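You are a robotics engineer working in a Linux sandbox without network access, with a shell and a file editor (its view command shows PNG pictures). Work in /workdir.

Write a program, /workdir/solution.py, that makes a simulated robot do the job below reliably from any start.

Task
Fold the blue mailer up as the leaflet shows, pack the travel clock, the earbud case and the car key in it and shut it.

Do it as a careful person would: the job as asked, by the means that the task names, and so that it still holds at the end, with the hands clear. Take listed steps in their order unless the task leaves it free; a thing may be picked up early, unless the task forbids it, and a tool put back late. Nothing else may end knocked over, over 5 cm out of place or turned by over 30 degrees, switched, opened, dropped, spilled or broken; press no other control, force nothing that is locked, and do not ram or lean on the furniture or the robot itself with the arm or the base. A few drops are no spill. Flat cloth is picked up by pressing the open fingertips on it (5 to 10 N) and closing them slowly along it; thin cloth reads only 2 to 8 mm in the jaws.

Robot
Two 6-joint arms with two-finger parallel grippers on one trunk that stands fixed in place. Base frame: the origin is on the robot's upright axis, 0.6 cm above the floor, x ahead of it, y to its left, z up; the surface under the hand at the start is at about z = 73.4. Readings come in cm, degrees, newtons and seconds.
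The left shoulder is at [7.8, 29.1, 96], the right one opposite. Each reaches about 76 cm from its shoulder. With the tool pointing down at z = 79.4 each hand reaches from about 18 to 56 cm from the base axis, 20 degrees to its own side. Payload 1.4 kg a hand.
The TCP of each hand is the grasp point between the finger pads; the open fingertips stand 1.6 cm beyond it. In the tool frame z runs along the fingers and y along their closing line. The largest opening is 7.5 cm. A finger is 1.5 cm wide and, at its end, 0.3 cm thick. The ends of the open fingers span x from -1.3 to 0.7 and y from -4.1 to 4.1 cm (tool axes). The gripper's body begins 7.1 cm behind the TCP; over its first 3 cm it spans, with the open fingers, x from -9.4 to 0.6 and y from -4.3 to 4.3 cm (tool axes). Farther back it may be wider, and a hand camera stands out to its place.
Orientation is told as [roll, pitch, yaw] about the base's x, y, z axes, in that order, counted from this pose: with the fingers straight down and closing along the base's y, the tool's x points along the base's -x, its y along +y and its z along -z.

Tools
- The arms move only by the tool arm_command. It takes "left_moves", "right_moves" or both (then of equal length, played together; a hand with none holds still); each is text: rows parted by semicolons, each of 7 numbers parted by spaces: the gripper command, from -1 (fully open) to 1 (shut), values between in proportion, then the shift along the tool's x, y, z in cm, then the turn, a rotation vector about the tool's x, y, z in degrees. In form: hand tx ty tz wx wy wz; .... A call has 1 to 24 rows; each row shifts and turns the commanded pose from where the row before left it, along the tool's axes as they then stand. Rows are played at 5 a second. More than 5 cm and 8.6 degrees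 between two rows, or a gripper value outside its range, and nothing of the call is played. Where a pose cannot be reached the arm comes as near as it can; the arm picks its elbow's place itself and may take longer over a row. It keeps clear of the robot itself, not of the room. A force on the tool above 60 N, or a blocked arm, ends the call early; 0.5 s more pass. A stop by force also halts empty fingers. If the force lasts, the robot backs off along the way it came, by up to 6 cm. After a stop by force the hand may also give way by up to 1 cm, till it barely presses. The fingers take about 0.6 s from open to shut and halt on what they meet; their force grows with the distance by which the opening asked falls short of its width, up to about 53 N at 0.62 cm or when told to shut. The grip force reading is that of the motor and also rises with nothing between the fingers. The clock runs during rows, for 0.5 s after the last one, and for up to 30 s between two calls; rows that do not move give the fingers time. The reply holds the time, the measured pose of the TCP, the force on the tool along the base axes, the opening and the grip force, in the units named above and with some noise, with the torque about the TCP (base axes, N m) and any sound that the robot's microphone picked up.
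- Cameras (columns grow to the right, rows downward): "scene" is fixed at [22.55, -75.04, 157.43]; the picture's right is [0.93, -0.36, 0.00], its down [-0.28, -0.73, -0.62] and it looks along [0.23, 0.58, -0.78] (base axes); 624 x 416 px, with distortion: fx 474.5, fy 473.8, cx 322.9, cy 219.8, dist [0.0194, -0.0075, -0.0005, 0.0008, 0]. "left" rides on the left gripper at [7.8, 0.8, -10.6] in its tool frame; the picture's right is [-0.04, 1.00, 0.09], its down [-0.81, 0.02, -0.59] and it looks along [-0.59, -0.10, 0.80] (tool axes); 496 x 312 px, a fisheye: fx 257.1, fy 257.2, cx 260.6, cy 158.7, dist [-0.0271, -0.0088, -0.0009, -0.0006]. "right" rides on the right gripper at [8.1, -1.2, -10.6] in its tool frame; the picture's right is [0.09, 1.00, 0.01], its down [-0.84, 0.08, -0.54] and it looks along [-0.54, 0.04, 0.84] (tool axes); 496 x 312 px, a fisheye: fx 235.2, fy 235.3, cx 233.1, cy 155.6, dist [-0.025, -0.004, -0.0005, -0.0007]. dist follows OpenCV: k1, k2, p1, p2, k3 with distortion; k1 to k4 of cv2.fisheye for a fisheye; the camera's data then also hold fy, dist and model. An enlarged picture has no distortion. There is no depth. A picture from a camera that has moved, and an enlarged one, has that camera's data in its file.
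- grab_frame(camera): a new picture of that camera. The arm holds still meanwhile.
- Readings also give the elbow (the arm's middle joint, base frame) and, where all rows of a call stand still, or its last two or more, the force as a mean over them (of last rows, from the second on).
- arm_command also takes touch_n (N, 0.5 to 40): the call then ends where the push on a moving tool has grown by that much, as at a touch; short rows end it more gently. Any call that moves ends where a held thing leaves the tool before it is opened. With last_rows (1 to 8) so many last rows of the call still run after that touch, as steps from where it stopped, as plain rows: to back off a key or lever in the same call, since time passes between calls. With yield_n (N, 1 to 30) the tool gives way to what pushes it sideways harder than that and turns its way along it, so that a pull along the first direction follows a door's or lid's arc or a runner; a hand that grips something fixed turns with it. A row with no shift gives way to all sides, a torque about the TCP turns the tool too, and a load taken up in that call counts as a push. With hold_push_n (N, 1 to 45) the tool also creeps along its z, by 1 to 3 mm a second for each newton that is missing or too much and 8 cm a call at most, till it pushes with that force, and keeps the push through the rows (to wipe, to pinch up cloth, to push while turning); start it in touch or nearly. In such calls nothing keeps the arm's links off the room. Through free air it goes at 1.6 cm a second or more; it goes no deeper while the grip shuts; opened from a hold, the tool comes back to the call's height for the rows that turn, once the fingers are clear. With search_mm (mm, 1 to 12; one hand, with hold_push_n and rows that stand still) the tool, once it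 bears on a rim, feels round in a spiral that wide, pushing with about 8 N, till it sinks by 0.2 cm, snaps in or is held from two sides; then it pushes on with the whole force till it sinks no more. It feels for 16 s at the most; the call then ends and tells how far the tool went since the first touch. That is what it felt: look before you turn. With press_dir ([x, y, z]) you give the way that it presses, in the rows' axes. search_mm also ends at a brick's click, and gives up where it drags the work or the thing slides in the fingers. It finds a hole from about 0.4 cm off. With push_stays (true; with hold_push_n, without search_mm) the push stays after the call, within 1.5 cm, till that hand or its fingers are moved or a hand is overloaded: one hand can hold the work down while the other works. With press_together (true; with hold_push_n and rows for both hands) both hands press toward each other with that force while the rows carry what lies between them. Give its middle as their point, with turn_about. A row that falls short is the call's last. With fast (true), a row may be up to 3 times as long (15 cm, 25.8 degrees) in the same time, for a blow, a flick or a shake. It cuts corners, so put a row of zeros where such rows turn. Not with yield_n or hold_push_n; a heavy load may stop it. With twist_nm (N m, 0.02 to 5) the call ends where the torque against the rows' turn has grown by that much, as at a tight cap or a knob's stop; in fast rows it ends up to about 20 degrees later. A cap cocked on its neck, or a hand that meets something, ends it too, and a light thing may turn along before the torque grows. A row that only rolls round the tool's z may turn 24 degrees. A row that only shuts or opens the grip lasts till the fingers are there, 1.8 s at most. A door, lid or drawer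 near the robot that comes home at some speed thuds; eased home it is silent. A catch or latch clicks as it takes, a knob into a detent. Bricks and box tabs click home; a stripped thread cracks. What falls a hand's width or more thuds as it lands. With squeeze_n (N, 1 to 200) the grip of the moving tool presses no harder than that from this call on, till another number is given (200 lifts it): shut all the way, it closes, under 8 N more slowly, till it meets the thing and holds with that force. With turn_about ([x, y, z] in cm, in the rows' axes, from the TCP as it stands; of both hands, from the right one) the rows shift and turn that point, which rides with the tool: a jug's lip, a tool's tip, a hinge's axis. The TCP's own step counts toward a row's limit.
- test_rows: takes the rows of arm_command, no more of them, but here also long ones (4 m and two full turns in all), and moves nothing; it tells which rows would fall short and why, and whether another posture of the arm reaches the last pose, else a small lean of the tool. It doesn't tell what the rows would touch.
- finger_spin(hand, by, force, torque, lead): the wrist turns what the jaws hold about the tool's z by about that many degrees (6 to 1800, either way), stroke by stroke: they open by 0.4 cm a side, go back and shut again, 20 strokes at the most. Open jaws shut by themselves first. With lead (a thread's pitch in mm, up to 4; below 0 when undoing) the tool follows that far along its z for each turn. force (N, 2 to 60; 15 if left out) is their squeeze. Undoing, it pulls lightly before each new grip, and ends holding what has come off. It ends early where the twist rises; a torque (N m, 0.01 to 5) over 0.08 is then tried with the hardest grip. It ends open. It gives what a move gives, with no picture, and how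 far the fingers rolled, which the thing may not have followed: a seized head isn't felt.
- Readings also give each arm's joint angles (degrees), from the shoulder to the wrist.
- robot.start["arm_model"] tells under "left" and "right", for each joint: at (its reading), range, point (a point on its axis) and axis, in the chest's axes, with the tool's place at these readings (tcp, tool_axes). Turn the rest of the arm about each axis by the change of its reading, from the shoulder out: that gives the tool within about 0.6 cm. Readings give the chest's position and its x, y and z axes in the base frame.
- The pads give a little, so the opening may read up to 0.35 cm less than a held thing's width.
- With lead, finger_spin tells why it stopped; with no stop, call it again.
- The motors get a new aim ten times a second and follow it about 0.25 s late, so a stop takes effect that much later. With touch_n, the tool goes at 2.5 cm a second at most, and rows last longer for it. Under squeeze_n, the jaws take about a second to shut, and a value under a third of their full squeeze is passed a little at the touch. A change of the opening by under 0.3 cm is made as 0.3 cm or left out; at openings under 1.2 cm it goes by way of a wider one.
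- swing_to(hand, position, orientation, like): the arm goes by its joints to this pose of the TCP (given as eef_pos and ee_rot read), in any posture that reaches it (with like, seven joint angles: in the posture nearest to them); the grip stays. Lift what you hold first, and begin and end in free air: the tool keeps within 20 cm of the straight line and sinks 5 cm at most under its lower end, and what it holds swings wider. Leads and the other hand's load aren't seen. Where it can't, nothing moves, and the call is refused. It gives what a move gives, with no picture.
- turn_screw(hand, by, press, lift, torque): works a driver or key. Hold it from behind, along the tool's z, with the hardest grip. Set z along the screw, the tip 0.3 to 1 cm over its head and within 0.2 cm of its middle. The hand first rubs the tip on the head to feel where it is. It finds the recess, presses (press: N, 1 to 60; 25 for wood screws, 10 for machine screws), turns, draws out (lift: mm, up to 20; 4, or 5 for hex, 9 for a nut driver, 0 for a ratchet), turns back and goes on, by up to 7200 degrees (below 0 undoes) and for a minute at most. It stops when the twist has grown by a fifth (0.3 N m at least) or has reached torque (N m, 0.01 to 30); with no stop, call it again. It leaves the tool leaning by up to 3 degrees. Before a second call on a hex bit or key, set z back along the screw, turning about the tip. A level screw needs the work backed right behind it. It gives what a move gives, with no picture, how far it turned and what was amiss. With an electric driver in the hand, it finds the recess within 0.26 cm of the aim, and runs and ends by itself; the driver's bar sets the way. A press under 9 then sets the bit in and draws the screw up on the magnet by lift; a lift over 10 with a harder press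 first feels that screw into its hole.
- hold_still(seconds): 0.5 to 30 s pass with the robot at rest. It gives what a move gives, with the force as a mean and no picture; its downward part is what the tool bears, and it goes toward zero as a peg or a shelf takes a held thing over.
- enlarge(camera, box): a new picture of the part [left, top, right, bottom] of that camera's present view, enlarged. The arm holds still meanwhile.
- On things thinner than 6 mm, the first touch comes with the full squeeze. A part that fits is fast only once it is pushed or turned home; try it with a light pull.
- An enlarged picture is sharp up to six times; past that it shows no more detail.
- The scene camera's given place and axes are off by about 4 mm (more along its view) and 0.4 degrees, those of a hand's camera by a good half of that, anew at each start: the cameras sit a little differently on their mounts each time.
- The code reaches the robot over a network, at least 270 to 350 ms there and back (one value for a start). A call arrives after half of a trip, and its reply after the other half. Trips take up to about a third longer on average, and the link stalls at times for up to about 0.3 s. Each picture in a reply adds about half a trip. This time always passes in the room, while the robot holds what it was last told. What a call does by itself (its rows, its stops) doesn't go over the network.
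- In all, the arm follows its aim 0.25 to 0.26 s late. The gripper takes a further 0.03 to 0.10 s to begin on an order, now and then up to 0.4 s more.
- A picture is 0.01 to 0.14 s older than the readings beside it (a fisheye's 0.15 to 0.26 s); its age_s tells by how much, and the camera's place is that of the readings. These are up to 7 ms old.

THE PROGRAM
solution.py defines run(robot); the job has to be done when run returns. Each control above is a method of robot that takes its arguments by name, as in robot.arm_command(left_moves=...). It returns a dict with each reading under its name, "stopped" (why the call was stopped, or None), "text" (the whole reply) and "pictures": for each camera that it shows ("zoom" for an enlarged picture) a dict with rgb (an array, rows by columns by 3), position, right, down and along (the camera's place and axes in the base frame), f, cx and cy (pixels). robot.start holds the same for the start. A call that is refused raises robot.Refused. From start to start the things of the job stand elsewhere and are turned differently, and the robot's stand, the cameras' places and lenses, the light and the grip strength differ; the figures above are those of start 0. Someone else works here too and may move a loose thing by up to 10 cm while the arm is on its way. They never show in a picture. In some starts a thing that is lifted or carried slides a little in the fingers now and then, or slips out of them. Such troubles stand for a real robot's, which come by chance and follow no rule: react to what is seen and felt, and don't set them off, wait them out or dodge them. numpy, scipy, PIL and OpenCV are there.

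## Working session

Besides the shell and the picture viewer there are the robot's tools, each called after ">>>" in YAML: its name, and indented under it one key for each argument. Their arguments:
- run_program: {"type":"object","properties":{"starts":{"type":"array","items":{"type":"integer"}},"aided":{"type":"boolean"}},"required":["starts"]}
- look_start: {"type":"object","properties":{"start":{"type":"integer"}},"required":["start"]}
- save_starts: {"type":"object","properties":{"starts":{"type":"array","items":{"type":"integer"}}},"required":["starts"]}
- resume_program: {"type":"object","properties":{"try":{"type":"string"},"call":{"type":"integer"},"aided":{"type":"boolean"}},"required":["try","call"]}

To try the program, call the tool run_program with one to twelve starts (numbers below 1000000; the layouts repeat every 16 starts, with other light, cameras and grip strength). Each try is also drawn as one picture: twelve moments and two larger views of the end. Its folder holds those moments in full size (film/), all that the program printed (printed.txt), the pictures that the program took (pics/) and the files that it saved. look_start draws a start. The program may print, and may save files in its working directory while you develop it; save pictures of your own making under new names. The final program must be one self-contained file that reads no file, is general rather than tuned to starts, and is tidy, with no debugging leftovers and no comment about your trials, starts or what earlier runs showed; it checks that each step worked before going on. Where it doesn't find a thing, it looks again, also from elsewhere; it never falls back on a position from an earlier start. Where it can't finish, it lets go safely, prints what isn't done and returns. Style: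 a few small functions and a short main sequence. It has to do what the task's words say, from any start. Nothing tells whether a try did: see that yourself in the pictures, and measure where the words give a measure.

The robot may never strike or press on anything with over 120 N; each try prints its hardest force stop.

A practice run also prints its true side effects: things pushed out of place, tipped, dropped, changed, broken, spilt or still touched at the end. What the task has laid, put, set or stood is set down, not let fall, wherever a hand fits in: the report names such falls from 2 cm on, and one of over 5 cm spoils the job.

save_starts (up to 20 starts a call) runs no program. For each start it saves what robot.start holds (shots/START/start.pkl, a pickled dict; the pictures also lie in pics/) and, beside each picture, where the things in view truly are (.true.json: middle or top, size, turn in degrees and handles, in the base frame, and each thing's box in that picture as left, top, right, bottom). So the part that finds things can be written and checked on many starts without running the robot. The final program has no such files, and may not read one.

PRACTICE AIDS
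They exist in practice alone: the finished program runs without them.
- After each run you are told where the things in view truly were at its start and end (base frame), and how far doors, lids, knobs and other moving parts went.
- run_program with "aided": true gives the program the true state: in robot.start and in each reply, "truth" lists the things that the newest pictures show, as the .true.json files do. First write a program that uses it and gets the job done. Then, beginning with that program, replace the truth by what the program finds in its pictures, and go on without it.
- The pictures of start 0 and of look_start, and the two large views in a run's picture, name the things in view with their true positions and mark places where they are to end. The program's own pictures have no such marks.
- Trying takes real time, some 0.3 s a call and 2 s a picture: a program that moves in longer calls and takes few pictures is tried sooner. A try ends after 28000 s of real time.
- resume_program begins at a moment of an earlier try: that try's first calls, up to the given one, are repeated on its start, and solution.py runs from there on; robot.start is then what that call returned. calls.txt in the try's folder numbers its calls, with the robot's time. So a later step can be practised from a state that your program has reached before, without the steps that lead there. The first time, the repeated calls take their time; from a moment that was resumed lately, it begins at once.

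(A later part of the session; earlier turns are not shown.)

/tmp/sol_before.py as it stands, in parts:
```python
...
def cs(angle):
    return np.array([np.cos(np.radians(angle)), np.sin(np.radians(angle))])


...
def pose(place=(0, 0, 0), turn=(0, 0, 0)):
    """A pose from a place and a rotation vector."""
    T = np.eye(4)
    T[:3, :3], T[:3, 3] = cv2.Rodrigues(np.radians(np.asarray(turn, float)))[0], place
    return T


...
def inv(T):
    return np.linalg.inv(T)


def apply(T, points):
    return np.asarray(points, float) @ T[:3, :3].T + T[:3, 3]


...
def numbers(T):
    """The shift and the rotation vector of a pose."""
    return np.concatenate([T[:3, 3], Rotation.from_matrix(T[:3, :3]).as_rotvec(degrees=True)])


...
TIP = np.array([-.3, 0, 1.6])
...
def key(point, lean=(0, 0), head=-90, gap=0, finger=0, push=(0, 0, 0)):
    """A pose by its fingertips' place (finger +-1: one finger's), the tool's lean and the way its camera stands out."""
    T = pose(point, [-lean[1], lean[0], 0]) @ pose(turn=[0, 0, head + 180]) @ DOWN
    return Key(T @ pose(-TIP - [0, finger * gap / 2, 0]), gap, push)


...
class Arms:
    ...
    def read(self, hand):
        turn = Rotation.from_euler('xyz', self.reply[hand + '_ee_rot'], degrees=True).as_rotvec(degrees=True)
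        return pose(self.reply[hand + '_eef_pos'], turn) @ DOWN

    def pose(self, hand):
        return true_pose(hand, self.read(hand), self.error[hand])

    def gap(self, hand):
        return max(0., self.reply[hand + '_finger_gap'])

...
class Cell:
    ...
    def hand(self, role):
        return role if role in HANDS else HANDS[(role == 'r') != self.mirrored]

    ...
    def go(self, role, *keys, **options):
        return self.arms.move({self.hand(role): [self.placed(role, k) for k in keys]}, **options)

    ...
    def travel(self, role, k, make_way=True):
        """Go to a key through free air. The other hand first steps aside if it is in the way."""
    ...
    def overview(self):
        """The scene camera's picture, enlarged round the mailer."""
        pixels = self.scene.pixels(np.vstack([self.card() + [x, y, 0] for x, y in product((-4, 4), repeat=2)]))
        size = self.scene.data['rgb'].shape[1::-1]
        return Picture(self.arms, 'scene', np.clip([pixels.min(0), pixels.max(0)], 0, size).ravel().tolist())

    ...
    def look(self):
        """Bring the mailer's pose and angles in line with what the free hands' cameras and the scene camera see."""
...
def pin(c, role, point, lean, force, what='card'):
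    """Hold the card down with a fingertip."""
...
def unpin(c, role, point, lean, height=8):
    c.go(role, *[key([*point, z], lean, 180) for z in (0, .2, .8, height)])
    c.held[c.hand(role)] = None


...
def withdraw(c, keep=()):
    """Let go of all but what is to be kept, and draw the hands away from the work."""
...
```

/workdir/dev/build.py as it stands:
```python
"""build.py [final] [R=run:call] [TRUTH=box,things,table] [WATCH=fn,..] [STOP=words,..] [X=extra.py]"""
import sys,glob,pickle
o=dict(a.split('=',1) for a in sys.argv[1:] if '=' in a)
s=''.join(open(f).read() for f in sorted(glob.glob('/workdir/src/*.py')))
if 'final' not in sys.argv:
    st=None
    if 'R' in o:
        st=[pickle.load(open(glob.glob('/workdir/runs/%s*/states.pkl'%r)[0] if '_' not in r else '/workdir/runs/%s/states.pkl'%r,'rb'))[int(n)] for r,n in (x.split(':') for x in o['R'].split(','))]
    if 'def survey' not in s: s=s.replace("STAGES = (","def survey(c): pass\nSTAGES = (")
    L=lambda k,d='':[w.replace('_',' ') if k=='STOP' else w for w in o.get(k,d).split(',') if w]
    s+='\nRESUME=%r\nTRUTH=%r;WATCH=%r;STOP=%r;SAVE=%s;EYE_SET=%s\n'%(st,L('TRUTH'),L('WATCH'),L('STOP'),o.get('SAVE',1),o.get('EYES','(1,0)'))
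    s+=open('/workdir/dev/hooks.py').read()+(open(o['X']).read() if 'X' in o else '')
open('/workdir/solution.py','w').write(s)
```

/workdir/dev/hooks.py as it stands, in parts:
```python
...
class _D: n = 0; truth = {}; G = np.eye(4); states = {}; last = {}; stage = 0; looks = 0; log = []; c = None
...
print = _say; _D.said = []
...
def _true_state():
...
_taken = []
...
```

```bash
cd /workdir && for d in runs/09[4-7]_start*; do [ -f $d/detail.txt ] && { echo "$d $(grep -m1 '^cal' $d/log.txt | cut -c1-110)"; grep -m1 ' pin ' $d/detail.txt | cut -c1-150;  grep -m4 ' prise ' $d/detail.txt | sed -n 2p| cut -c1-150; echo "     lifts: $(grep -c '^lift front' $d/log.txt) $(grep -c '^lift lid' $d/log.txt) $(grep -c '^lift side' $d/log.txt)"; }; done 2>/dev/null | head -150
```

```text
runs/094_start21 
     lifts: 0 0 0
runs/095_start28 
     lifts: 0 0 0
runs/096_start32 cal [ 0.07 -0.32 -0.05 -0.14] [-0.3  0.6 -1.2  0.5 -1.3 -0. ] [ 0.8  0.8 -0.7 -0.1  3.1 -1.1] #97
#210 pin l tip [-3.6  0.5 -0.9] lag [  2.4  -6.2   3.9 -17.6  -1.7   1.1] F [1.5, 1.5, 41.8] gap 0.0 
#213 prise r tip [-3.1 -9.6  0.3] lag [ -1.4  -4.6  -0.9 -13.1   2.3   1.1] F [-1.5, -14.5, 8.0] gap 4.12 
     lifts: 1 1 4
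runs/096_start33 cal [ 0.36  0.36 -0.29  0.27] [-0.3  0.   0.1 -3.6 -0.8 -6.1] [-0.   1.  -0.1 -1.2 -0.9 -3.1] #96
#202 pin l tip [-3.4  0.8 -1.1] lag [ 3.   6.2  3.8 17.9 -3.3 -1.1] F [0.2, -1.4, 37.2] gap 0.0 
#205 prise r tip [-2.9 -9.5  0.2] lag [-0.8  4.8 -0.7 13.   0.5 -2. ] F [0.1, 16.1, 7.7] gap 4.09 
     lifts: 1 1 4
runs/096_start34 cal [-0.09 -0.06 -0.28 -0.34] [-1.   0.7 -0.1  0.6 -3.3  0.2] [-0.2  0.7 -0.6  0.5 -0.4 -3.4] #94
#234 pin l tip [-3.8  0.6 -0.9] lag [ 2.2  5.8  3.7 18.3 -1.1 -1.2] F [0.7, 0.9, 39.6] gap 0.0 
#238 prise r tip [-2.9 -9.5  0.3] lag [-1.3  5.3 -0.9 14.2  2.  -0.4] F [2.0, 15.9, 10.1] gap 4.11 
     lifts: 1 1 4
runs/096_start35 cal [-0.11 -0.19 -0.33 -0.34] [ 1.2  0.4 -0.4 -3.4  1.  -2.9] [-0.4  1.3 -1.2  3.3  0.9 -1.4] #97
#229 pin l tip [-3.6  0.4 -0.8] lag [  1.3  -5.7   3.9 -17.4   1.1   1.2] F [-1.6, 3.0, 40.6] gap 0.0 
#232 prise r tip [-3.1 -9.4  0.3] lag [ -1.7  -4.6  -1.3 -13.1   2.7   0.6] F [-0.7, -15.6, 6.4] gap 4.11 
     lifts: 1 1 4
runs/096_start36 cal [-0.55  0.2   0.15 -0.18] [-0.2  0.6 -0.6  2.6  0.2 -1.6] [-0.1  0.4 -0.3  0.7 -0.6  0.4] #95
#276 pin l tip [-3.7  0.6 -0.9] lag [ 2.   5.9  3.5 17.3 -1.5 -0.8] F [3.0, -1.0, 37.9] gap 0.0 
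#280 prise r tip [-2.9 -9.6  0.3] lag [-1.7  5.  -1.3 13.7  2.9 -0.2] F [-0.7, 14.3, 6.4] gap 4.12 
     lifts: 1 1 4
runs/096_start37 cal [-0.13  0.37 -0.2  -0.1 ] [-0.3  0.5 -0.   3.7  1.3  1.7] [ 0.4  0.6 -0.3 -1.8  0.6 -1.2] #95
#271 pin l tip [-3.8  0.8 -1. ] lag [  3.5  -7.    4.4 -20.   -4.7   0.7] F [3.2, -1.3, 38.6] gap 0.0 
#274 prise r tip [-3.  -9.3  0.4] lag [ -0.7  -4.5  -0.6 -12.1   0.5   1.8] F [1.2, -14.1, 9.5] gap 4.09 
     lifts: 1 1 4
runs/096_start38 cal [-0.07 -0.2  -0.3   0.16] [-0.1  1.3 -0.2 -0.4  0.3  3.1] [ 0.6  0.1 -0.4  0.7  2.3  0.4] #95
#235 pin l tip [-3.9  0.5 -0.9] lag [  1.4  -5.7   3.7 -17.    0.4   0.9] F [2.6, 2.8, 42.7] gap 0.0 
#238 prise r tip [-3.  -9.5  0.3] lag [ -2.2  -4.7  -1.2 -13.6   4.3   0.6] F [0.5, -14.1, 13.3] gap 4.13 
     lifts: 1 1 4
runs/096_start39 cal [ 0.29  0.2  -0.48  0.38] [-0.5  1.2 -0.3  0.4 -0.1 -0.5] [-0.8  0.1  0.2  0.7 -2.3  2.1] #95
#264 pin l tip [-3.6  0.6 -1. ] lag [  3.1  -6.4   4.1 -18.8  -3.5   0.9] F [2.2, 0.2, 36.9] gap 0.0 
#267 prise r tip [-3.  -9.5  0.1] lag [ -0.7  -4.9  -0.9 -13.4   0.4   1.3] F [-1.1, -17.5, 4.6] gap 4.16 
     lifts: 1 1 4
runs/096_start41 cal [-0.7  -0.31 -0.22 -0.18] [-0.6  0.8 -0.4  2.1 -1.2 -1.3] [-0.1  1.6 -1.   2.8 -0.1 -2. ] #96
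#223 pin l tip [-3.8  0.5 -0.9] lag [  1.8  -5.6   3.7 -16.8  -0.3   1.1] F [3.8, 1.3, 43.6] gap 0.0 
#227 prise r tip [-2.8 -9.6  0.3] lag [ -2.   -5.1  -1.4 -13.6   3.9   0.1] F [-1.5, -14.7, 5.8] gap 4.12 
     lifts: 1 1 4
runs/096_start43 cal [-0.47  0.31 -0.33  0.1 ] [-0.5  0.3 -0.1  0.3 -1.3  1.9] [-0.2 -0.1 -0.5  0.5 -1.9  0.9] #96
#241 pin l tip [-3.7  0.7 -1.1] lag [ 3.   6.3  3.7 17.8 -3.3 -1. ] F [0.3, -2.1, 38.1] gap 0.0 
#244 prise r tip [-3.1 -9.6  0.3] lag [-1.1  5.  -0.8 13.8  1.4 -0.9] F [-2.0, 15.0, 9.5] gap 4.14 
     lifts: 1 1 4
runs/096_start45 cal [-0.95 -0.32 -0.09 -0.15] [ 0.1  0.2  0.1  0.1 -0.7  1.9] [-0.2  0.3  0.4  4.2  1.  -3.7] #96
#235 pin l tip [-3.7  0.6 -0.9] lag [  2.2  -5.8   3.6 -17.5  -1.7   1. ] F [2.6, 1.0, 39.1] gap 0.0 
#239 prise r tip [-3.  -9.7  0.2] lag [ -1.5  -4.8  -1.5 -13.5   2.5  -0.1] F [-0.5, -14.4, 4.4] gap 4.1 
     lifts: 1 1 4
runs/096_start47 cal [ 0.78  0.   -0.25  0.46] [ 0.4  0.5 -0.6 -3.2  1.7  1.5] [ 0.8  1.  -0.9 -2.5  1.2 -1.3] #96
#344 pin l tip [-3.5  0.5 -0.8] lag [  0.5  -5.1   3.6 -15.5   3.    1.5] F [-0.5, 2.8, 40.8] gap 0.0 
#348 prise r tip [-2.9 -9.4  0.2] lag [ -2.4  -4.9  -1.2 -13.2   4.3   1.6] F [-2.2, -15.4, 6.6] gap 4.13 
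     lifts: 1 1 4
runs/097_start40 cal [-0.27 -0.09  0.04  0.08] [-0.6  0.5  0.   3.8 -0.2  0.1] [-0.5  1.  -0.5 -3.3 -3.  -0.3] #97
#202 pin l tip [-3.6  0.4 -0.9] lag [ 1.5  5.3  3.5 15.9  0.2 -1.5] F [1.4, -1.0, 38.9] gap 0.0 
#206 prise r tip [-3.1 -9.6  0.2] lag [-1.7  5.  -1.3 13.7  2.7  0. ] F [-2.2, 15.5, 4.4] gap 4.18 
     lifts: 1 1 4
runs/097_start42 cal [ 0.1  -0.25 -0.21  0.18] [ 0.5  0.6 -0.4 -0.   1.9  1.4] [ 0.   0.2 -0.  -0.8  0.  -2.5] #95
#172 pin l tip [-3.7  0.6 -1.1] lag [ 1.6  5.8  3.7 17.2 -0.4 -0.7] F [1.5, -2.4, 39.2] gap 0.0 
#175 prise r tip [-3.  -9.5  0.3] lag [-1.9  4.6 -1.  13.1  3.3 -1.2] F [-0.6, 14.4, 8.7] gap 4.14 
     lifts: 1 1 4
runs/097_start44 cal [ 0.37 -0.02 -0.18 -0.17] [ 0.4  0.   0.1 -6.3  0.1  1.4] [-0.4 -0.   0.   1.3 -0.9 -3.8] #95
#268 pin l tip [-3.4  0.5 -0.9] lag [  0.5  -4.8   3.3 -15.1   2.5   1.6] F [-1.8, 4.0, 42.3] gap 0.0 
#272 prise r tip [-2.9 -9.5  0.3] lag [ -1.9  -5.1  -1.3 -13.8   3.3   0.6] F [-1.4, -14.8, 6.0] gap 4.08 
     lifts: 1 1 4
runs/097_start46 cal [-0.36 -0.37  0.07 -0.09] [ 0.1  0.5 -0.6  0.5  0.1  2.5] [-0.3  0.4  0.1  3.1  1.3  1.1] #95
#206 pin l tip [-3.9  0.6 -1. ] lag [  2.3  -6.1   3.9 -17.9  -1.6   0.9] F [-0.4, 0.3, 37.2] gap 0.0 
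#209 prise r tip [-3.  -9.5  0.2] lag [ -1.1  -4.6  -1.1 -12.8   1.8   0.2] F [-2.0, -14.6, 6.0] gap 4.12 
     lifts: 1 1 4
runs/097_start48 cal [ 0.15 -0.13  0.45 -0.25] [-0.2  0.3 -0.8  0.2 -1.2 -0. ] [ 0.6  0.3 -0.4 -0.2  3.  -0.8] #95
#181 pin l tip [-3.8  0.6 -0.8] lag [  1.8  -5.5   3.7 -16.6  -0.3   1.1] F [2.2, 1.3, 39.8] gap 0.0 
#184 prise r tip [-2.9 -9.5  0.3] lag [ -1.8  -4.8  -1.1 -13.1   2.9   1.2] F [-3.4, -15.0, 8.0] gap 4.17 
     lifts: 1 1 4
runs/097_start49 cal [ 0.4   0.06 -0.31 -0.19] [ 0.1 -0.1 -0.3 -3.5 -0.7 -6. ] [-0.2  1.1 -0.7 -1.1 -0.8 -2.3] #95
#200 pin l tip [-3.7  0.7 -0.9] lag [ 2.5  6.2  3.8 18.2 -2.6 -0.9] F [-0.2, 0.0, 34.5] gap 0.0 
#203 prise r tip [-2.8 -9.6  0.1] lag [-0.8  4.8 -0.8 13.2  0.4 -2.1] F [1.4, 14.7, 4.3] gap 4.13 
     lifts: 1 1 4
runs/097_start50 cal [ 0.19 -0.3  -0.35 -0.27] [-1.   0.7 -0.   0.5 -3.2  0.1] [-0.5  0.8 -0.8  0.7 -0.4 -3.6] #94
#191 pin l tip [-3.6  0.7 -1. ] lag [ 1.7  5.9  3.8 17.5  0.2 -1. ] F [1.3, 2.5, 34.7] gap 0.0 
#195 prise r tip [-2.9 -9.4  0.3] lag [-2.2  5.  -1.1 14.   3.9 -0.6] F [0.5, 13.6, 9.5] gap 4.14 
     lifts: 2 1 4
runs/097_start51 cal [ 0.35 -0.32 -0.39 -0.13] [ 0.9  0.2 -0.7 -3.1  1.  -2.7] [-0.4  1.2 -1.5  3.6  0.8 -1.2] #96
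#227 pin l tip [-3.5  0.6 -0.9] lag [  1.4  -5.6   3.9 -17.2   0.4   1.1] F [-0.8, 2.9, 41.8] gap 0.0 
#230 prise r tip [-2.8 -9.4  0.2] lag [ -1.3  -4.5  -1.2 -12.7   1.8   0.5] F [-2.8, -14.4, 1.3] gap 4.1 
     lifts: 1 1 4
runs/097_start52 cal [-0.45  0.28  0.23 -0.09] [-0.3  0.6 -0.5  2.4  0.2 -1.7] [-0.1  0.3 -0.6  0.7 -0.5  0.4] #97
#236 pin l tip [-3.6  0.6 -1. ] lag [ 2.4  6.   3.8 17.7 -2.  -0.9] F [1.1, -0.4, 34.7] gap 0.0 
#239 prise r tip [-2.9 -9.6  0.2] lag [-1.4  4.9 -1.2 13.9  1.9 -0.9] F [-2.3, 14.3, 4.2] gap 4.09 
     lifts: 1 1 4
runs/097_start53 cal [-0.43  0.09 -0.43  0.18] [-0.3  0.2  0.3  3.2  1.4  1.7] [ 0.5  0.5 -0.2 -1.9  0.6 -0.8] #97
#202 pin l tip [-3.8  0.6 -1. ] lag [  2.4  -6.5   4.1 -19.   -2.2   0.4] F [3.6, -2.2, 33.6] gap 0.0 
#205 prise r tip [-2.9 -9.5  0.4] lag [ -1.8  -4.8  -0.8 -13.1   3.    1.5] F [0.0, -14.9, 11.1] gap 4.16 
     lifts: 1 1 4
runs/097_start54 cal [-0.25 -0.16 -0.16  0.01] [ 0.   0.9 -0.3 -0.1  0.3  3.2] [ 0.6 -0.1 -0.4  1.   2.3  0.3] #96
#236 pin l tip [-3.7  0.7 -1. ] lag [  1.9  -5.8   3.7 -16.9  -0.8   1.1] F [0.2, 1.6, 38.8] gap 0.0 
#239 prise r tip [-3.  -9.5  0.3] lag [ -1.8  -4.7  -1.1 -12.9   2.9   1. ] F [-2.4, -15.7, 7.4] gap 4.18 
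     lifts: 1 1 4
runs/097_start55 cal [-0.02  0.27 -0.09  0.27] [-0.4  1.  -0.3  0.6 -0.1 -0.8] [-0.7  0.1 -0.2  0.8 -2.3  2. ] #96
#236 pin l tip [-3.8  0.6 -1. ] lag [  2.   -5.8   3.7 -17.3  -1.5   1. ] F [0.4, 1.9, 37.9] gap 0.0 
#240 prise r tip [-3.  -9.5  0.2] lag [ -1.6  -5.2  -1.  -14.4   2.6   0.6] F [-1.8, -15.9, 4.4] gap 4.13 
     lifts: 1 1 4
```

```bash
cd /workdir/dev && cat > x_prise.py <<'E'

def _front(c, name='front'):
    _D.since = _D.n; c.overview(); t = _true_state(); _taken.clear()
    return t['angles'].get(c.hinge(name), np.nan), numbers(inv(c.box) @ t['box'])[1]
def trial(c, lean=7, push=15, lift=5, down=5, keep=0, u=-3, gap=4):
    role, hinge, out, length, head = 'r', np.array([u, -5.9]), -90, 6.29, 180
    way = cs(out); h = c.hand(role)
    def at(far, z, along=0, up=0):
        return key([*(hinge + far * way), z], lean * way, head, gap, np.sign(cs(head - 90) @ way), [*along * way, up])
    def note():
        T = inv(c.box) @ c.arms.pose(h); tip = apply(T, TIP + [0, np.sign(cs(head - 90) @ way) * (-1 if c.mirrored else 1) * c.arms.gap(h) / 2, 0]); a, dv = _front(c)
        return 'v%.2f z%.2f l%.0f F%s A%.1f d%.1f' % (tip[1], tip[2], np.degrees(np.arcsin(T[1, 2])), np.round(c.arms.reply[h + '_ft_force'][1:]).astype(int), a, dv)
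    c.travel(role, at(length + .5, 4))
    c.go(role, at(length + .5, 1), wait=1)
    c.go(role, *[at(length + .5, -.15, 0, -7)] * 2, *[at(length, -.15, *-f) for f in np.linspace((6, 7), (push, down), 5)], step=.5, wait=1)
    print('lean', lean, 'push', push, 'lift', lift, 'down', down, 'keep', keep); print('    --', note())
    ks = [at(*(length * cs(a) - [0, .15]), *((lift * min(1, a / 20) - keep * max(0, 1 - a / 3)) * cs(a + 90) - push * cs(a))) for a in (65 * np.linspace(0, 1, 20) ** 2)[:8]]
    for i in range(0, 8, 2):
        c.go(role, *ks[i:i + 2]); print('    ', i + 1, note())
    c.go(role, at(length - 1, 1.2, -2, 0), at(length + 1.5, 1.5), at(length + .5, 4), step=1)
    a, dv = _front(c); c.box = c.box @ pose([0, dv, 0]); print('     rest', a)
def main(c):
    pin(c, 'l', (-3, -.3), (-5, 30), 32)
    for k in VARIANTS: trial(c, **k)
VARIANTS = [{}, {}, dict(lean=0), dict(lean=14), dict(lean=-6), dict(push=19), dict(keep=5), dict(push=11)]
E
python3 build.py R=101_start64:167 X=x_prise.py && echo ok
```

```text
ok
```

>>> resume_program:
  try: "101_start64"
  call: 167
  aided: true

```text
start 64: the program ran to its end; ended at 364 s after 78 calls; force stops 1, the hardest at 60 N; side effects: lp box is still touched; lp box front is still touched; picture: runs/102_start64/film.png
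truly, at the start (base frame, cm): blue mailer middle [46.4, -9.7, 73.6], turned -19.0 degrees; travel clock middle [44.8, -46.6, 74.3], turned -26.0 degrees; blue mailer inside top [46.5, -9.3, 73.7], turned -19.0 degrees; earbud case middle [61.3, 28.1, 74.4], turned 6.0 degrees; car key middle [39.0, 36.4, 74.3], turned -29.0 degrees; blue mailer left back ear middle [37.9, 2.7, 73.6], turned to 0.0 degrees (shut 90.0, open 0.0); blue mailer left lid wing middle [41.9, 10.9, 73.6], turned to 0.0 degrees (shut 90.0, open 0.0); blue mailer left front ear middle [32.0, -14.1, 73.6], turned to -0.0 degrees (shut 90.0, open 0.0); blue mailer left inner wall middle [27.6, -3.2, 73.6], turned to 0.0 degrees (shut 90.0, open 0.0); blue mailer left wall top middle [30.8, -4.3, 73.6], turned to -0.0 degrees (shut 90.0, open 0.0); blue mailer left outer wall middle [34.1, -5.4, 73.6], turned to -0.0 degrees (shut 90.0, open 0.0); blue mailer front wall middle [43.4, -18.2, 73.6], turned to 0.0 degrees (shut 90.0, open 0.0); blue mailer lid middle [52.3, 7.3, 73.6], turned to -0.0 degrees (shut 90.0, open 0.0); blue mailer back wall middle [49.4, -1.1, 73.6], turned to -0.0 degrees (shut 90.0, open 0.0); blue mailer tuck flap middle [55.0, 15.3, 73.6], turned to -0.0 degrees (shut 90.0, open 0.0); blue mailer right front ear middle [54.9, -22.1, 73.6], turned to -0.0 degrees (shut 90.0, open 0.0)
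truly, at the end (base frame, cm): blue mailer middle [39.5, -1.8, 73.6], turned -2.0 degrees; travel clock middle [44.8, -46.6, 74.3], turned -26.0 degrees; blue mailer inside top [39.5, -1.4, 73.7], turned -2.0 degrees; earbud case middle [61.3, 28.1, 74.4], turned 6.0 degrees; car key middle [39.0, 36.4, 74.3], turned -29.0 degrees; blue mailer front wall middle [39.2, -10.9, 73.6], turned to 0.0 degrees (shut 90.0, open 0.0); blue mailer left front ear middle [27.1, -10.3, 73.6], turned to 0.0 degrees (shut 90.0, open 0.0); blue mailer left outer wall middle [26.5, -1.4, 73.6], turned to 0.1 degrees (shut 90.0, open 0.0); blue mailer back wall middle [39.8, 7.2, 73.6], turned to 0.0 degrees (shut 90.0, open 0.0); blue mailer left back ear middle [27.7, 7.5, 73.6], turned to 0.0 degrees (shut 90.0, open 0.0); blue mailer left wall top middle [23.0, -1.2, 73.6], turned to 0.1 degrees (shut 90.0, open 0.0); blue mailer right front ear middle [51.3, -11.2, 73.6], turned to 0.1 degrees (shut 90.0, open 0.0); blue mailer right outer wall middle [52.5, -2.3, 73.6], turned to 0.1 degrees (shut 90.0, open 0.0); blue mailer left inner wall middle [19.6, -1.1, 73.6], turned to 0.0 degrees (shut 90.0, open 0.0); blue mailer right back ear middle [51.9, 6.6, 73.6], turned to 0.0 degrees (shut 90.0, open 0.0); blue mailer lid middle [40.1, 16.1, 73.6], turned to -0.0 degrees (shut 90.0, open 0.0)
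truly, parts that move: blue mailer left back ear turns from 90 (shut) to 0 (open) degrees: 0 at the start, 0 to 0 on the way, 0 at the end; blue mailer left lid wing turns from 90 (shut) to 0 (open) degrees: 0 at the start, 0 to 0 on the way, 0 at the end; blue mailer left front ear turns from 90 (shut) to 0 (open) degrees: -0 at the start, -0 to -0 on the way, 0 at the end; blue mailer left inner wall turns from 90 (shut) to 0 (open) degrees: 0 at the start, 0 to 0 on the way, 0 at the end; blue mailer left wall top turns from 90 (shut) to 0 (open) degrees: -0 at the start, -0 to 0.1 on the way, 0.1 at the end; blue mailer left outer wall turns from 90 (shut) to 0 (open) degrees: -0 at the start, -0 to 0.1 on the way, 0.1 at the end; blue mailer front wall turns from 90 (shut) to 0 (open) degrees: 0 at the start, 0 to 6.2 on the way, 0 at the end; blue mailer lid turns from 90 (shut) to 0 (open) degrees: -0 at the start, -0 to -0 on the way, -0 at the end
Stuck('stopped in row 2 (left hand): the force on the tool passed its limit at 60 N (the readings are from after the stop); the commanded pose is now the measured one') [('trial', "c.go(role, *ks[i:i + 2]); print('    ', i + 1, note())"), ('_dgo', 'try: return _go(c, role, *keys, **k)'), ('go', 'ret
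```

```bash
cd /workdir && cut -c1-150 runs/102_start64/log.txt
```

```text
lean 7 push 15 lift 5 down 5 keep 0
    -- v-11.27 z-0.11 l9 F[-13   5] A0.0 d0.3
     1 v-11.23 z-0.01 l9 F[-13   1] A0.0 d0.3
     3 v-11.22 z0.00 l9 F[-13  -1] A0.0 d0.3
     5 v-11.22 z0.26 l9 F[-14  -1] A2.1 d0.3
     7 v-11.18 z0.69 l9 F[-15  -1] A6.2 d0.4
     rest 0.0
lean 7 push 15 lift 5 down 5 keep 0
    -- v-11.56 z-0.14 l8 F[-15   8] A0.0 d0.0
     1 v-11.53 z-0.06 l8 F[-16   4] A0.0 d0.0
     3 v-11.52 z-0.03 l8 F[-15   1] A0.0 d0.0
     5 v-11.50 z0.12 l8 F[-15  -1] A1.1 d0.0
     7 v-11.48 z0.64 l8 F[-14  -2] A5.5 d0.0
     rest 0.0
lean 0 push 15 lift 5 down 5 keep 0
    -- v-11.51 z0.03 l1 F[-16  12] A-0.0 d0.0
     1 v-6.14 z0.30 l14 F[-1  1] A0.0 d0.1
     3 v-5.78 z0.45 l15 F[-1  0] A0.0 d0.1
     5 v-5.69 z0.64 l15 F[ 0 -1] A0.0 d0.0
     7 v-5.58 z1.11 l15 F[ 0 -1] A0.0 d0.0
     rest 0.0
lean 14 push 15 lift 5 down 5 keep 0
    -- v-11.64 z-0.05 l15 F[-15   6] A0.0 d-0.0
     1 v-11.53 z0.02 l15 F[-17   0] A0.0 d0.0
     3 v-11.53 z0.06 l15 F[-16  -1] A0.0 d0.0
     5 v-11.56 z0.35 l15 F[-15  -2] A2.4 d0.0
     7 v-11.51 z0.68 l15 F[-14  -2] A5.6 d0.1
     rest 0.0
lean -6 push 15 lift 5 down 5 keep 0
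    -- v-7.36 z0.03 l5 F[-5 12] A-0.0 d-0.0
     1 v-6.71 z0.12 l7 F[-3  8] A0.0 d-0.0
     3 v-5.96 z0.19 l8 F[-1  3] A0.0 d-0.0
     5 v-5.50 z0.30 l9 F[0 0] A0.0 d-0.0
     7 v-5.24 z0.52 l10 F[ 0 -1] A0.0 d-0.0
     rest 0.0
lean 7 push 19 lift 5 down 5 keep 0
    -- v-11.46 z-0.09 l8 F[-16   4] A0.0 d0.0
   !! #245 stopped in row 2 (left hand): the force on the tool passed its limit at 60 N (the readings are from  []
Stuck('stopped in row 2 (left hand): the force on the tool passed its limit at 60 N (the readings are from after the stop); the commanded pose is now 
```

```bash
cd /workdir/dev && cat > x_prise.py <<'E'

def _front(c, name='front'):
    _D.since = _D.n; c.overview(); t = _true_state(); _taken.clear()
    return t['angles'].get(c.hinge(name), np.nan), numbers(inv(c.box) @ t['box']), t['tilt']
def trial(c, lean=7, push=15, lift=5, down=5, u=-3, gap=4, n=12):
    role, hinge, out, length, head = 'r', np.array([u, -5.9]), -90, 6.29, 180
    way = cs(out); h = c.hand(role)
    def at(far, z, along=0, up=0):
        return key([*(hinge + far * way), z], lean * way, head, gap, np.sign(cs(head - 90) @ way), [*along * way, up])
    def note():
        T = inv(c.box) @ c.arms.pose(h); tip = apply(T, TIP + [0, np.sign(cs(head - 90) @ way) * (-1 if c.mirrored else 1) * c.arms.gap(h) / 2, 0])
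        return 'v%.2f z%.2f F%s' % (tip[1], tip[2], np.round(c.arms.reply[h + '_ft_force'][1:]).astype(int))
    c.go(role, at(length + .5, 3), at(length + .5, 1), wait=1)
    c.go(role, *[at(length + .5, -.15, 0, -7)] * 2, *[at(length, -.15, *-f) for f in np.linspace((6, 7), (push, down), 5)], step=.5, wait=1)
    s = note()
    ks = [at(*(length * cs(a) - [0, .15]), *(lift * min(1, a / 20) * cs(a + 90) - push * cs(a))) for a in (65 * np.linspace(0, 1, 20) ** 2)[:n]]
    c.go(role, *ks); a, d, tilt = _front(c); s += ' -> ' + note() + ' A%.1f t%d' % (a, tilt)
    c.go(role, *ks[::-3], at(length - 1, 1.2, -2, 0), at(length + 1.5, 1.5), at(length + .5, 4), step=1.5)
    a, d, _ = _front(c); c.box = c.box @ pose([d[0], d[1], 0], [0, 0, d[5]]); print('lean', lean, 'push', push, s, 'rest', a, 'd%.1f' % d[1])
def main(c):
    for i, k in enumerate(VARIANTS):
        try:
            if not c.held[c.hand('l')]:
                pin(c, 'l', (-3, 1.5), (-5, 30), 32); c.travel('r', key([-3, -12, 6], (0, -10), 180, 4))
            trial(c, **k)
        except Stuck as e: print(k, str(e)[:60]); withdraw(c); c.look()
VARIANTS = [dict(lean=l, push=p) for p in (12, 15, 9, 19) for l in (7, 14, 21, 28)]
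E
python3 build.py R=101_start64:167 X=x_prise.py && echo ok
```

```text
ok
```

>>> resume_program:
  try: "101_start64"
  call: 167
  aided: true

```text
start 64: the program ran to its end; ended at 500 s after 109 calls; force stops 1, the hardest at 60 N; side effects: lp box is still touched; picture: runs/103_start64/film.png
truly, at the start (base frame, cm): blue mailer middle [46.4, -9.7, 73.6], turned -19.0 degrees; travel clock middle [44.8, -46.6, 74.3], turned -26.0 degrees; blue mailer inside top [46.5, -9.3, 73.7], turned -19.0 degrees; earbud case middle [61.3, 28.1, 74.4], turned 6.0 degrees; car key middle [39.0, 36.4, 74.3], turned -29.0 degrees; blue mailer left back ear middle [37.9, 2.7, 73.6], turned to 0.0 degrees (shut 90.0, open 0.0); blue mailer left lid wing middle [41.9, 10.9, 73.6], turned to 0.0 degrees (shut 90.0, open 0.0); blue mailer left front ear middle [32.0, -14.1, 73.6], turned to -0.0 degrees (shut 90.0, open 0.0); blue mailer left inner wall middle [27.6, -3.2, 73.6], turned to 0.0 degrees (shut 90.0, open 0.0); blue mailer left wall top middle [30.8, -4.3, 73.6], turned to -0.0 degrees (shut 90.0, open 0.0); blue mailer left outer wall middle [34.1, -5.4, 73.6], turned to -0.0 degrees (shut 90.0, open 0.0); blue mailer front wall middle [43.4, -18.2, 73.6], turned to 0.0 degrees (shut 90.0, open 0.0); blue mailer lid middle [52.3, 7.3, 73.6], turned to -0.0 degrees (shut 90.0, open 0.0); blue mailer back wall middle [49.4, -1.1, 73.6], turned to -0.0 degrees (shut 90.0, open 0.0); blue mailer tuck flap middle [55.0, 15.3, 73.6], turned to -0.0 degrees (shut 90.0, open 0.0); blue mailer right front ear middle [54.9, -22.1, 73.6], turned to -0.0 degrees (shut 90.0, open 0.0)
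truly, at the end (base frame, cm): blue mailer middle [39.3, -2.1, 73.6], turned -3.0 degrees; travel clock middle [44.8, -46.6, 74.3], turned -26.0 degrees; blue mailer inside top [39.3, -1.7, 73.7], turned -3.0 degrees; earbud case middle [61.3, 28.1, 74.4], turned 6.0 degrees; car key middle [39.0, 36.4, 74.3], turned -29.0 degrees; blue mailer front wall middle [38.9, -10.5, 75.4], turned to 36.6 degrees (shut 90.0, open 0.0); blue mailer back wall middle [39.7, 7.0, 73.6], turned to 0.0 degrees (shut 90.0, open 0.0); blue mailer left outer wall middle [26.3, -1.5, 73.6], turned to 0.0 degrees (shut 90.0, open 0.0); blue mailer left front ear middle [26.8, -9.8, 75.4], turned to -0.0 degrees (shut 90.0, open 0.0); blue mailer left back ear middle [27.6, 7.4, 73.6], turned to 0.1 degrees (shut 90.0, open 0.0); blue mailer left wall top middle [22.8, -1.3, 73.6], turned to 0.0 degrees (shut 90.0, open 0.0); blue mailer lid middle [40.1, 15.9, 73.6], turned to -0.0 degrees (shut 90.0, open 0.0); blue mailer right front ear middle [51.0, -10.9, 75.4], turned to 0.1 degrees (shut 90.0, open 0.0); blue mailer right outer wall middle [52.3, -2.7, 73.6], turned to 0.0 degrees (shut 90.0, open 0.0); blue mailer left inner wall middle [19.4, -1.2, 73.6], turned to 0.0 degrees (shut 90.0, open 0.0); blue mailer right back ear middle [51.8, 6.3, 73.6], turned to 0.1 degrees (shut 90.0, open 0.0)
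truly, parts that move: blue mailer left back ear turns from 90 (shut) to 0 (open) degrees: 0 at the start, 0 to 0.1 on the way, 0.1 at the end; blue mailer left lid wing turns from 90 (shut) to 0 (open) degrees: 0 at the start, 0 to 0 on the way, 0 at the end; blue mailer left front ear turns from 90 (shut) to 0 (open) degrees: -0 at the start, -0 to -0 on the way, -0 at the end; blue mailer left inner wall turns from 90 (shut) to 0 (open) degrees: 0 at the start, 0 to 0 on the way, 0 at the end; blue mailer left wall top turns from 90 (shut) to 0 (open) degrees: -0 at the start, -0 to -0 on the way, 0 at the end; blue mailer left outer wall turns from 90 (shut) to 0 (open) degrees: -0 at the start, -0 to 0.1 on the way, 0 at the end; blue mailer front wall turns from 90 (shut) to 0 (open) degrees: 0 at the start, 0 to 69.3 on the way, 36.6 at the end; blue mailer lid turns from 90 (shut) to 0 (open) degrees: -0 at the start, -0 to -0 on the way, -0 at the end
lean 28 push 19 v-7.94 z1.63 F[-1 -1] -> v-7.58 z3.99 F[-3 -4] A66.1 t0 rest 36.6 d-0.0
```

```bash
cd /workdir && cut -c1-130 runs/103_start64/log.txt
```

```text
lean 7 push 12 v-11.70 z-0.12 F[-10  11] -> v-6.63 z2.71 F[ 0 -1] A0.0 t0 rest 0.0 d0.2
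lean 14 push 12 v-11.74 z-0.07 F[-13  10] -> v-7.45 z3.06 F[ 0 -1] A0.0 t0 rest 0.0 d0.0
lean 21 push 12 v-11.81 z-0.03 F[-13  10] -> v-7.58 z3.51 F[ 0 -1] A0.4 t0 rest 0.4 d0.0
lean 28 push 12 v-11.83 z-0.01 F[-14  13] -> v-8.14 z3.67 F[-1 -1] A0.3 t0 rest 0.3 d-0.0
lean 7 push 15 v-11.57 z-0.14 F[-16   6] -> v-11.07 z2.17 F[-14   0] A20.5 t0 rest 6.8 d0.1
lean 14 push 15 v-11.48 z-0.05 F[-14   6] -> v-9.13 z2.68 F[-6 -2] A60.5 t0 rest 29.3 d-0.0
lean 21 push 15 v-8.54 z0.74 F[-2  0] -> v-7.68 z3.17 F[-3 -6] A59.3 t0 rest 30.4 d-0.0
lean 28 push 15 v-9.00 z0.86 F[-1 -1] -> v-8.21 z3.45 F[-3 -4] A55.6 t0 rest 30.4 d0.0
lean 7 push 9 v-11.70 z-0.15 F[-9  6] -> v-8.73 z2.39 F[-3 -1] A54.1 t0 rest 24.8 d-0.0
lean 14 push 9 v-10.17 z-0.05 F[-3  3] -> v-8.53 z2.76 F[-1 -1] A54.1 t0 rest 25.5 d-0.0
lean 21 push 9 v-10.31 z0.13 F[-2  0] -> v-8.83 z2.90 F[-2 -3] A50.1 t0 rest 25.5 d-0.0
lean 28 push 9 v-10.42 z0.20 F[0 1] -> v-9.13 z3.08 F[-2 -2] A46.9 t0 rest 25.5 d-0.0
   !! #244 stopped in row 24 (left hand): the force on the tool passed its limit at 60 N (the readings are from []
{'lean': 7, 'push': 19} stopped in row 24 (left hand): the force on the tool passed 
start   #255 (39.5 -2.4 -2) F=16
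lean 14 push 19 v-6.63 z1.17 F[-2 -2] -> v-6.76 z3.07 F[-5 -4] A68.3 t0 rest 33.9 d0.1
lean 21 push 19 v-7.20 z1.46 F[-1 -2] -> v-7.11 z3.68 F[-4 -4] A69.3 t0 rest 36.6 d0.0
lean 28 push 19 v-7.94 z1.63 F[-1 -1] -> v-7.58 z3.99 F[-3 -4] A66.1 t0 rest 36.6 d-0.0
```

```bash
cd /workdir/dev && sed -i 's/^VARIANTS = .*/VARIANTS = [dict(lean=l, push=p, n=8) for p in (17, 20, 23) for l in (22, 16, 11, 7)]/' x_prise.py && python3 build.py R=101_start64:167 X=x_prise.py && echo ok
```

```text
ok
```

>>> resume_program:
  try: "101_start64"
  call: 167
  aided: true

```text
start 64: the program ran to its end; ended at 505 s after 114 calls; force stops 3, the hardest at 60 N; side effects: lp box is still touched; picture: runs/104_start64/film.png
truly, at the start (base frame, cm): blue mailer middle [46.4, -9.7, 73.6], turned -19.0 degrees; travel clock middle [44.8, -46.6, 74.3], turned -26.0 degrees; blue mailer inside top [46.5, -9.3, 73.7], turned -19.0 degrees; earbud case middle [61.3, 28.1, 74.4], turned 6.0 degrees; car key middle [39.0, 36.4, 74.3], turned -29.0 degrees; blue mailer left back ear middle [37.9, 2.7, 73.6], turned to 0.0 degrees (shut 90.0, open 0.0); blue mailer left lid wing middle [41.9, 10.9, 73.6], turned to 0.0 degrees (shut 90.0, open 0.0); blue mailer left front ear middle [32.0, -14.1, 73.6], turned to -0.0 degrees (shut 90.0, open 0.0); blue mailer left inner wall middle [27.6, -3.2, 73.6], turned to 0.0 degrees (shut 90.0, open 0.0); blue mailer left wall top middle [30.8, -4.3, 73.6], turned to -0.0 degrees (shut 90.0, open 0.0); blue mailer left outer wall middle [34.1, -5.4, 73.6], turned to -0.0 degrees (shut 90.0, open 0.0); blue mailer front wall middle [43.4, -18.2, 73.6], turned to 0.0 degrees (shut 90.0, open 0.0); blue mailer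 lid middle [52.3, 7.3, 73.6], turned to -0.0 degrees (shut 90.0, open 0.0); blue mailer back wall middle [49.4, -1.1, 73.6], turned to -0.0 degrees (shut 90.0, open 0.0); blue mailer tuck flap middle [55.0, 15.3, 73.6], turned to -0.0 degrees (shut 90.0, open 0.0); blue mailer right front ear middle [54.9, -22.1, 73.6], turned to -0.0 degrees (shut 90.0, open 0.0)
truly, at the end (base frame, cm): blue mailer middle [38.3, 2.5, 73.6], turned 0.0 degrees; travel clock middle [44.8, -46.6, 74.3], turned -26.0 degrees; blue mailer inside top [38.3, 2.9, 73.7], turned 0.0 degrees; earbud case middle [61.3, 28.1, 74.4], turned 6.0 degrees; car key middle [39.0, 36.4, 74.3], turned -29.0 degrees; blue mailer front wall middle [38.3, -6.5, 73.6], turned to 0.0 degrees (shut 90.0, open 0.0); blue mailer back wall middle [38.3, 11.6, 73.6], turned to 0.0 degrees (shut 90.0, open 0.0); blue mailer left outer wall middle [25.3, 2.6, 73.6], turned to 0.2 degrees (shut 90.0, open 0.0); blue mailer left front ear middle [26.1, -6.3, 73.6], turned to 0.0 degrees (shut 90.0, open 0.0); blue mailer left back ear middle [26.2, 11.5, 73.6], turned to 0.0 degrees (shut 90.0, open 0.0); blue mailer left wall top middle [21.8, 2.6, 73.6], turned to 0.2 degrees (shut 90.0, open 0.0); blue mailer lid middle [38.4, 20.5, 73.6], turned to -0.0 degrees (shut 90.0, open 0.0); blue mailer right front ear middle [50.4, -6.5, 73.6], turned to 0.2 degrees (shut 90.0, open 0.0); blue mailer left inner wall middle [18.4, 2.6, 73.6], turned to 0.1 degrees (shut 90.0, open 0.0); blue mailer right outer wall middle [51.3, 2.4, 73.6], turned to 0.1 degrees (shut 90.0, open 0.0); blue mailer right back ear middle [50.5, 11.4, 73.6], turned to 0.0 degrees (shut 90.0, open 0.0)
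truly, parts that move: blue mailer left back ear turns from 90 (shut) to 0 (open) degrees: 0 at the start, 0 to 0 on the way, 0 at the end; blue mailer left lid wing turns from 90 (shut) to 0 (open) degrees: 0 at the start, 0 to 0 on the way, 0 at the end; blue mailer left front ear turns from 90 (shut) to 0 (open) degrees: -0 at the start, -0 to -0 on the way, 0 at the end; blue mailer left inner wall turns from 90 (shut) to 0 (open) degrees: 0 at the start, 0 to 0.1 on the way, 0.1 at the end; blue mailer left wall top turns from 90 (shut) to 0 (open) degrees: -0 at the start, -0 to 0.3 on the way, 0.2 at the end; blue mailer left outer wall turns from 90 (shut) to 0 (open) degrees: -0 at the start, -0 to 0.2 on the way, 0.2 at the end; blue mailer front wall turns from 90 (shut) to 0 (open) degrees: 0 at the start, 0 to 8.3 on the way, 0 at the end; blue mailer lid turns from 90 (shut) to 0 (open) degrees: -0 at the start, -0 to -0 on the way, -0 at the end
lean 7 push 23 v-11.27 z-0.04 F[-24   6] -> v-11.16 z0.61 F[-23  -1] A4.6 t0 rest 0.0 d-0.0
```

```bash
cd /workdir && cut -c1-130 runs/104_start64/log.txt
```

```text
lean 22 push 17 v-11.33 z0.02 F[-15   8] -> v-10.34 z1.13 F[-1 -1] A0.5 t0 rest 0.5 d0.4
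   !! #179 stopped in row 8 (left hand): the force on the tool passed its limit at 60 N (the readings are from  []
{'lean': 16, 'push': 17, 'n': 8} stopped in row 8 (left hand): the force on the tool passed i
start   #190 (39.5 -2.3 -3) 
lean 11 push 17 v-11.38 z-0.03 F[-16   4] -> v-10.71 z0.86 F[-18  -2] A8.3 t0 rest 0.3 d0.7
lean 7 push 17 v-11.50 z-0.08 F[-16   8] -> v-11.37 z0.65 F[-18  -1] A5.8 t0 rest 0.1 d0.0
   !! #208 stopped in row 3 (left hand): the force on the tool passed its limit at 60 N (the readings are from  []
{'lean': 22, 'push': 20, 'n': 8} stopped in row 3 (left hand): the force on the tool passed i
start   #219 (39.0 -1.1 -2) 
lean 16 push 20 v-10.95 z0.10 F[-17   0] -> v-5.42 z3.12 F[ 0 -1] A0.0 t0 rest 0.0 d1.0
lean 11 push 20 v-11.47 z-0.01 F[-20   8] -> v-11.40 z0.78 F[-19  -1] A5.9 t0 rest 0.2 d0.0
   !! #239 stopped in row 8 (left hand): the force on the tool passed its limit at 60 N (the readings are from  []
{'lean': 7, 'push': 20, 'n': 8} stopped in row 8 (left hand): the force on the tool passed i
start   #250 (38.5 0.5 -2) 
lean 22 push 23 v-10.37 z0.22 F[-18   0] -> v-5.17 z3.82 F[ 0 -1] A0.6 t0 rest 0.6 d1.2
lean 16 push 23 v-10.78 z0.10 F[-21   3] -> v-10.71 z0.91 F[-20  -1] A6.3 t0 rest 0.1 d0.6
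lean 11 push 23 v-11.35 z0.03 F[-23   7] -> v-11.18 z0.57 F[-25  -2] A4.0 t0 rest 0.0 d0.0
lean 7 push 23 v-11.27 z-0.04 F[-24   6] -> v-11.16 z0.61 F[-23  -1] A4.6 t0 rest 0.0 d-0.0
```

```bash
cd /workdir/dev && python3 - <<'E'
s=open('x_prise.py').read()
s=s[:s.index('def main')]+'''def main(c):
    for i, k in enumerate(VARIANTS):
        try:
            b = k.pop('brace'); P = (-3, 1)
            pin(c, 'l', P, (-5, 30), 32)
            c.go('l', *[key([*P, .15], (-5, 30), 180, push=(0, -f, -32)) for f in np.linspace(0, b, 3)], wait=1)
            r = c.arms.reply[c.hand('l') + '_ft_force']; print('brace', b, r, apply(inv(c.box) @ c.arms.pose(c.hand('l')), TIP).round(1), _front(c)[1][1].round(2))
            c.travel('r', key([-3, -12, 6], (0, -10), 180, 4))
            trial(c, **k)
            unpin(c, 'l', P, (-5, 30))
            a, d, _ = _front(c); c.box = c.box @ pose([d[0], d[1], 0], [0, 0, d[5]]); print('   unpin d%.1f' % d[1])
        except Stuck as e: print(k, str(e)[:60]); withdraw(c); c.look()
VARIANTS = [dict(lean=l, push=p, n=8, brace=b) for b, p in ((8, 17), (8, 20), (11, 20), (11, 23)) for l in (7, 10, 13)] + [dict(lean=10, push=18, n=14, brace=8)]
'''
open('x_prise.py','w').write(s)
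E
python3 build.py R=101_start64:167 X=x_prise.py && echo ok
```

```text
ok
```

>>> resume_program:
  try: "101_start64"
  call: 167
  aided: true

```text
start 64: the program ran to its end; ended at 598 s after 178 calls; force stops 1, the hardest at 60 N; side effects: none; picture: runs/105_start64/film.png
truly, at the start (base frame, cm): blue mailer middle [46.4, -9.7, 73.6], turned -19.0 degrees; travel clock middle [44.8, -46.6, 74.3], turned -26.0 degrees; blue mailer inside top [46.5, -9.3, 73.7], turned -19.0 degrees; earbud case middle [61.3, 28.1, 74.4], turned 6.0 degrees; car key middle [39.0, 36.4, 74.3], turned -29.0 degrees; blue mailer left back ear middle [37.9, 2.7, 73.6], turned to 0.0 degrees (shut 90.0, open 0.0); blue mailer left lid wing middle [41.9, 10.9, 73.6], turned to 0.0 degrees (shut 90.0, open 0.0); blue mailer left front ear middle [32.0, -14.1, 73.6], turned to -0.0 degrees (shut 90.0, open 0.0); blue mailer left inner wall middle [27.6, -3.2, 73.6], turned to 0.0 degrees (shut 90.0, open 0.0); blue mailer left wall top middle [30.8, -4.3, 73.6], turned to -0.0 degrees (shut 90.0, open 0.0); blue mailer left outer wall middle [34.1, -5.4, 73.6], turned to -0.0 degrees (shut 90.0, open 0.0); blue mailer front wall middle [43.4, -18.2, 73.6], turned to 0.0 degrees (shut 90.0, open 0.0); blue mailer lid middle [52.3, 7.3, 73.6], turned to -0.0 degrees (shut 90.0, open 0.0); blue mailer back wall middle [49.4, -1.1, 73.6], turned to -0.0 degrees (shut 90.0, open 0.0); blue mailer tuck flap middle [55.0, 15.3, 73.6], turned to -0.0 degrees (shut 90.0, open 0.0); blue mailer right front ear middle [54.9, -22.1, 73.6], turned to -0.0 degrees (shut 90.0, open 0.0)
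truly, at the end (base frame, cm): blue mailer middle [38.0, -12.1, 73.6], turned -2.0 degrees; travel clock middle [44.8, -46.6, 74.3], turned -26.0 degrees; blue mailer inside top [38.0, -11.7, 73.7], turned -2.0 degrees; earbud case middle [61.3, 28.1, 74.4], turned 6.0 degrees; car key middle [39.0, 36.4, 74.3], turned -29.0 degrees; blue mailer front wall middle [37.7, -21.1, 73.6], turned to 0.0 degrees (shut 90.0, open 0.0); blue mailer left front ear middle [25.6, -20.6, 73.6], turned to 0.0 degrees (shut 90.0, open 0.0); blue mailer back wall middle [38.3, -3.0, 73.6], turned to -0.0 degrees (shut 90.0, open 0.0); blue mailer left outer wall middle [25.0, -11.6, 73.6], turned to 0.1 degrees (shut 90.0, open 0.0); blue mailer left back ear middle [26.2, -2.8, 73.6], turned to 0.1 degrees (shut 90.0, open 0.0); blue mailer left wall top middle [21.5, -11.5, 73.6], turned to 0.2 degrees (shut 90.0, open 0.0); blue mailer right front ear middle [49.8, -21.4, 73.6], turned to 0.0 degrees (shut 90.0, open 0.0); blue mailer lid middle [38.6, 5.9, 73.6], turned to -0.0 degrees (shut 90.0, open 0.0); blue mailer right outer wall middle [51.0, -12.5, 73.6], turned to 0.1 degrees (shut 90.0, open 0.0); blue mailer left inner wall middle [18.1, -11.4, 73.6], turned to 0.1 degrees (shut 90.0, open 0.0); blue mailer right back ear middle [50.4, -3.6, 73.6], turned to 0.1 degrees (shut 90.0, open 0.0)
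truly, parts that move: blue mailer left back ear turns from 90 (shut) to 0 (open) degrees: 0 at the start, 0 to 0.1 on the way, 0.1 at the end; blue mailer left lid wing turns from 90 (shut) to 0 (open) degrees: 0 at the start, 0 to 0 on the way, 0 at the end; blue mailer left front ear turns from 90 (shut) to 0 (open) degrees: -0 at the start, -0 to -0 on the way, 0 at the end; blue mailer left inner wall turns from 90 (shut) to 0 (open) degrees: 0 at the start, 0 to 0.1 on the way, 0.1 at the end; blue mailer left wall top turns from 90 (shut) to 0 (open) degrees: -0 at the start, -0 to 0.2 on the way, 0.2 at the end; blue mailer left outer wall turns from 90 (shut) to 0 (open) degrees: -0 at the start, -0 to 0.2 on the way, 0.1 at the end; blue mailer front wall turns from 90 (shut) to 0 (open) degrees: 0 at the start, 0 to 6.9 on the way, 0 at the end; blue mailer lid turns from 90 (shut) to 0 (open) degrees: -0 at the start, -0 to -0 on the way, -0 at the end
   unpin d-0.3
```

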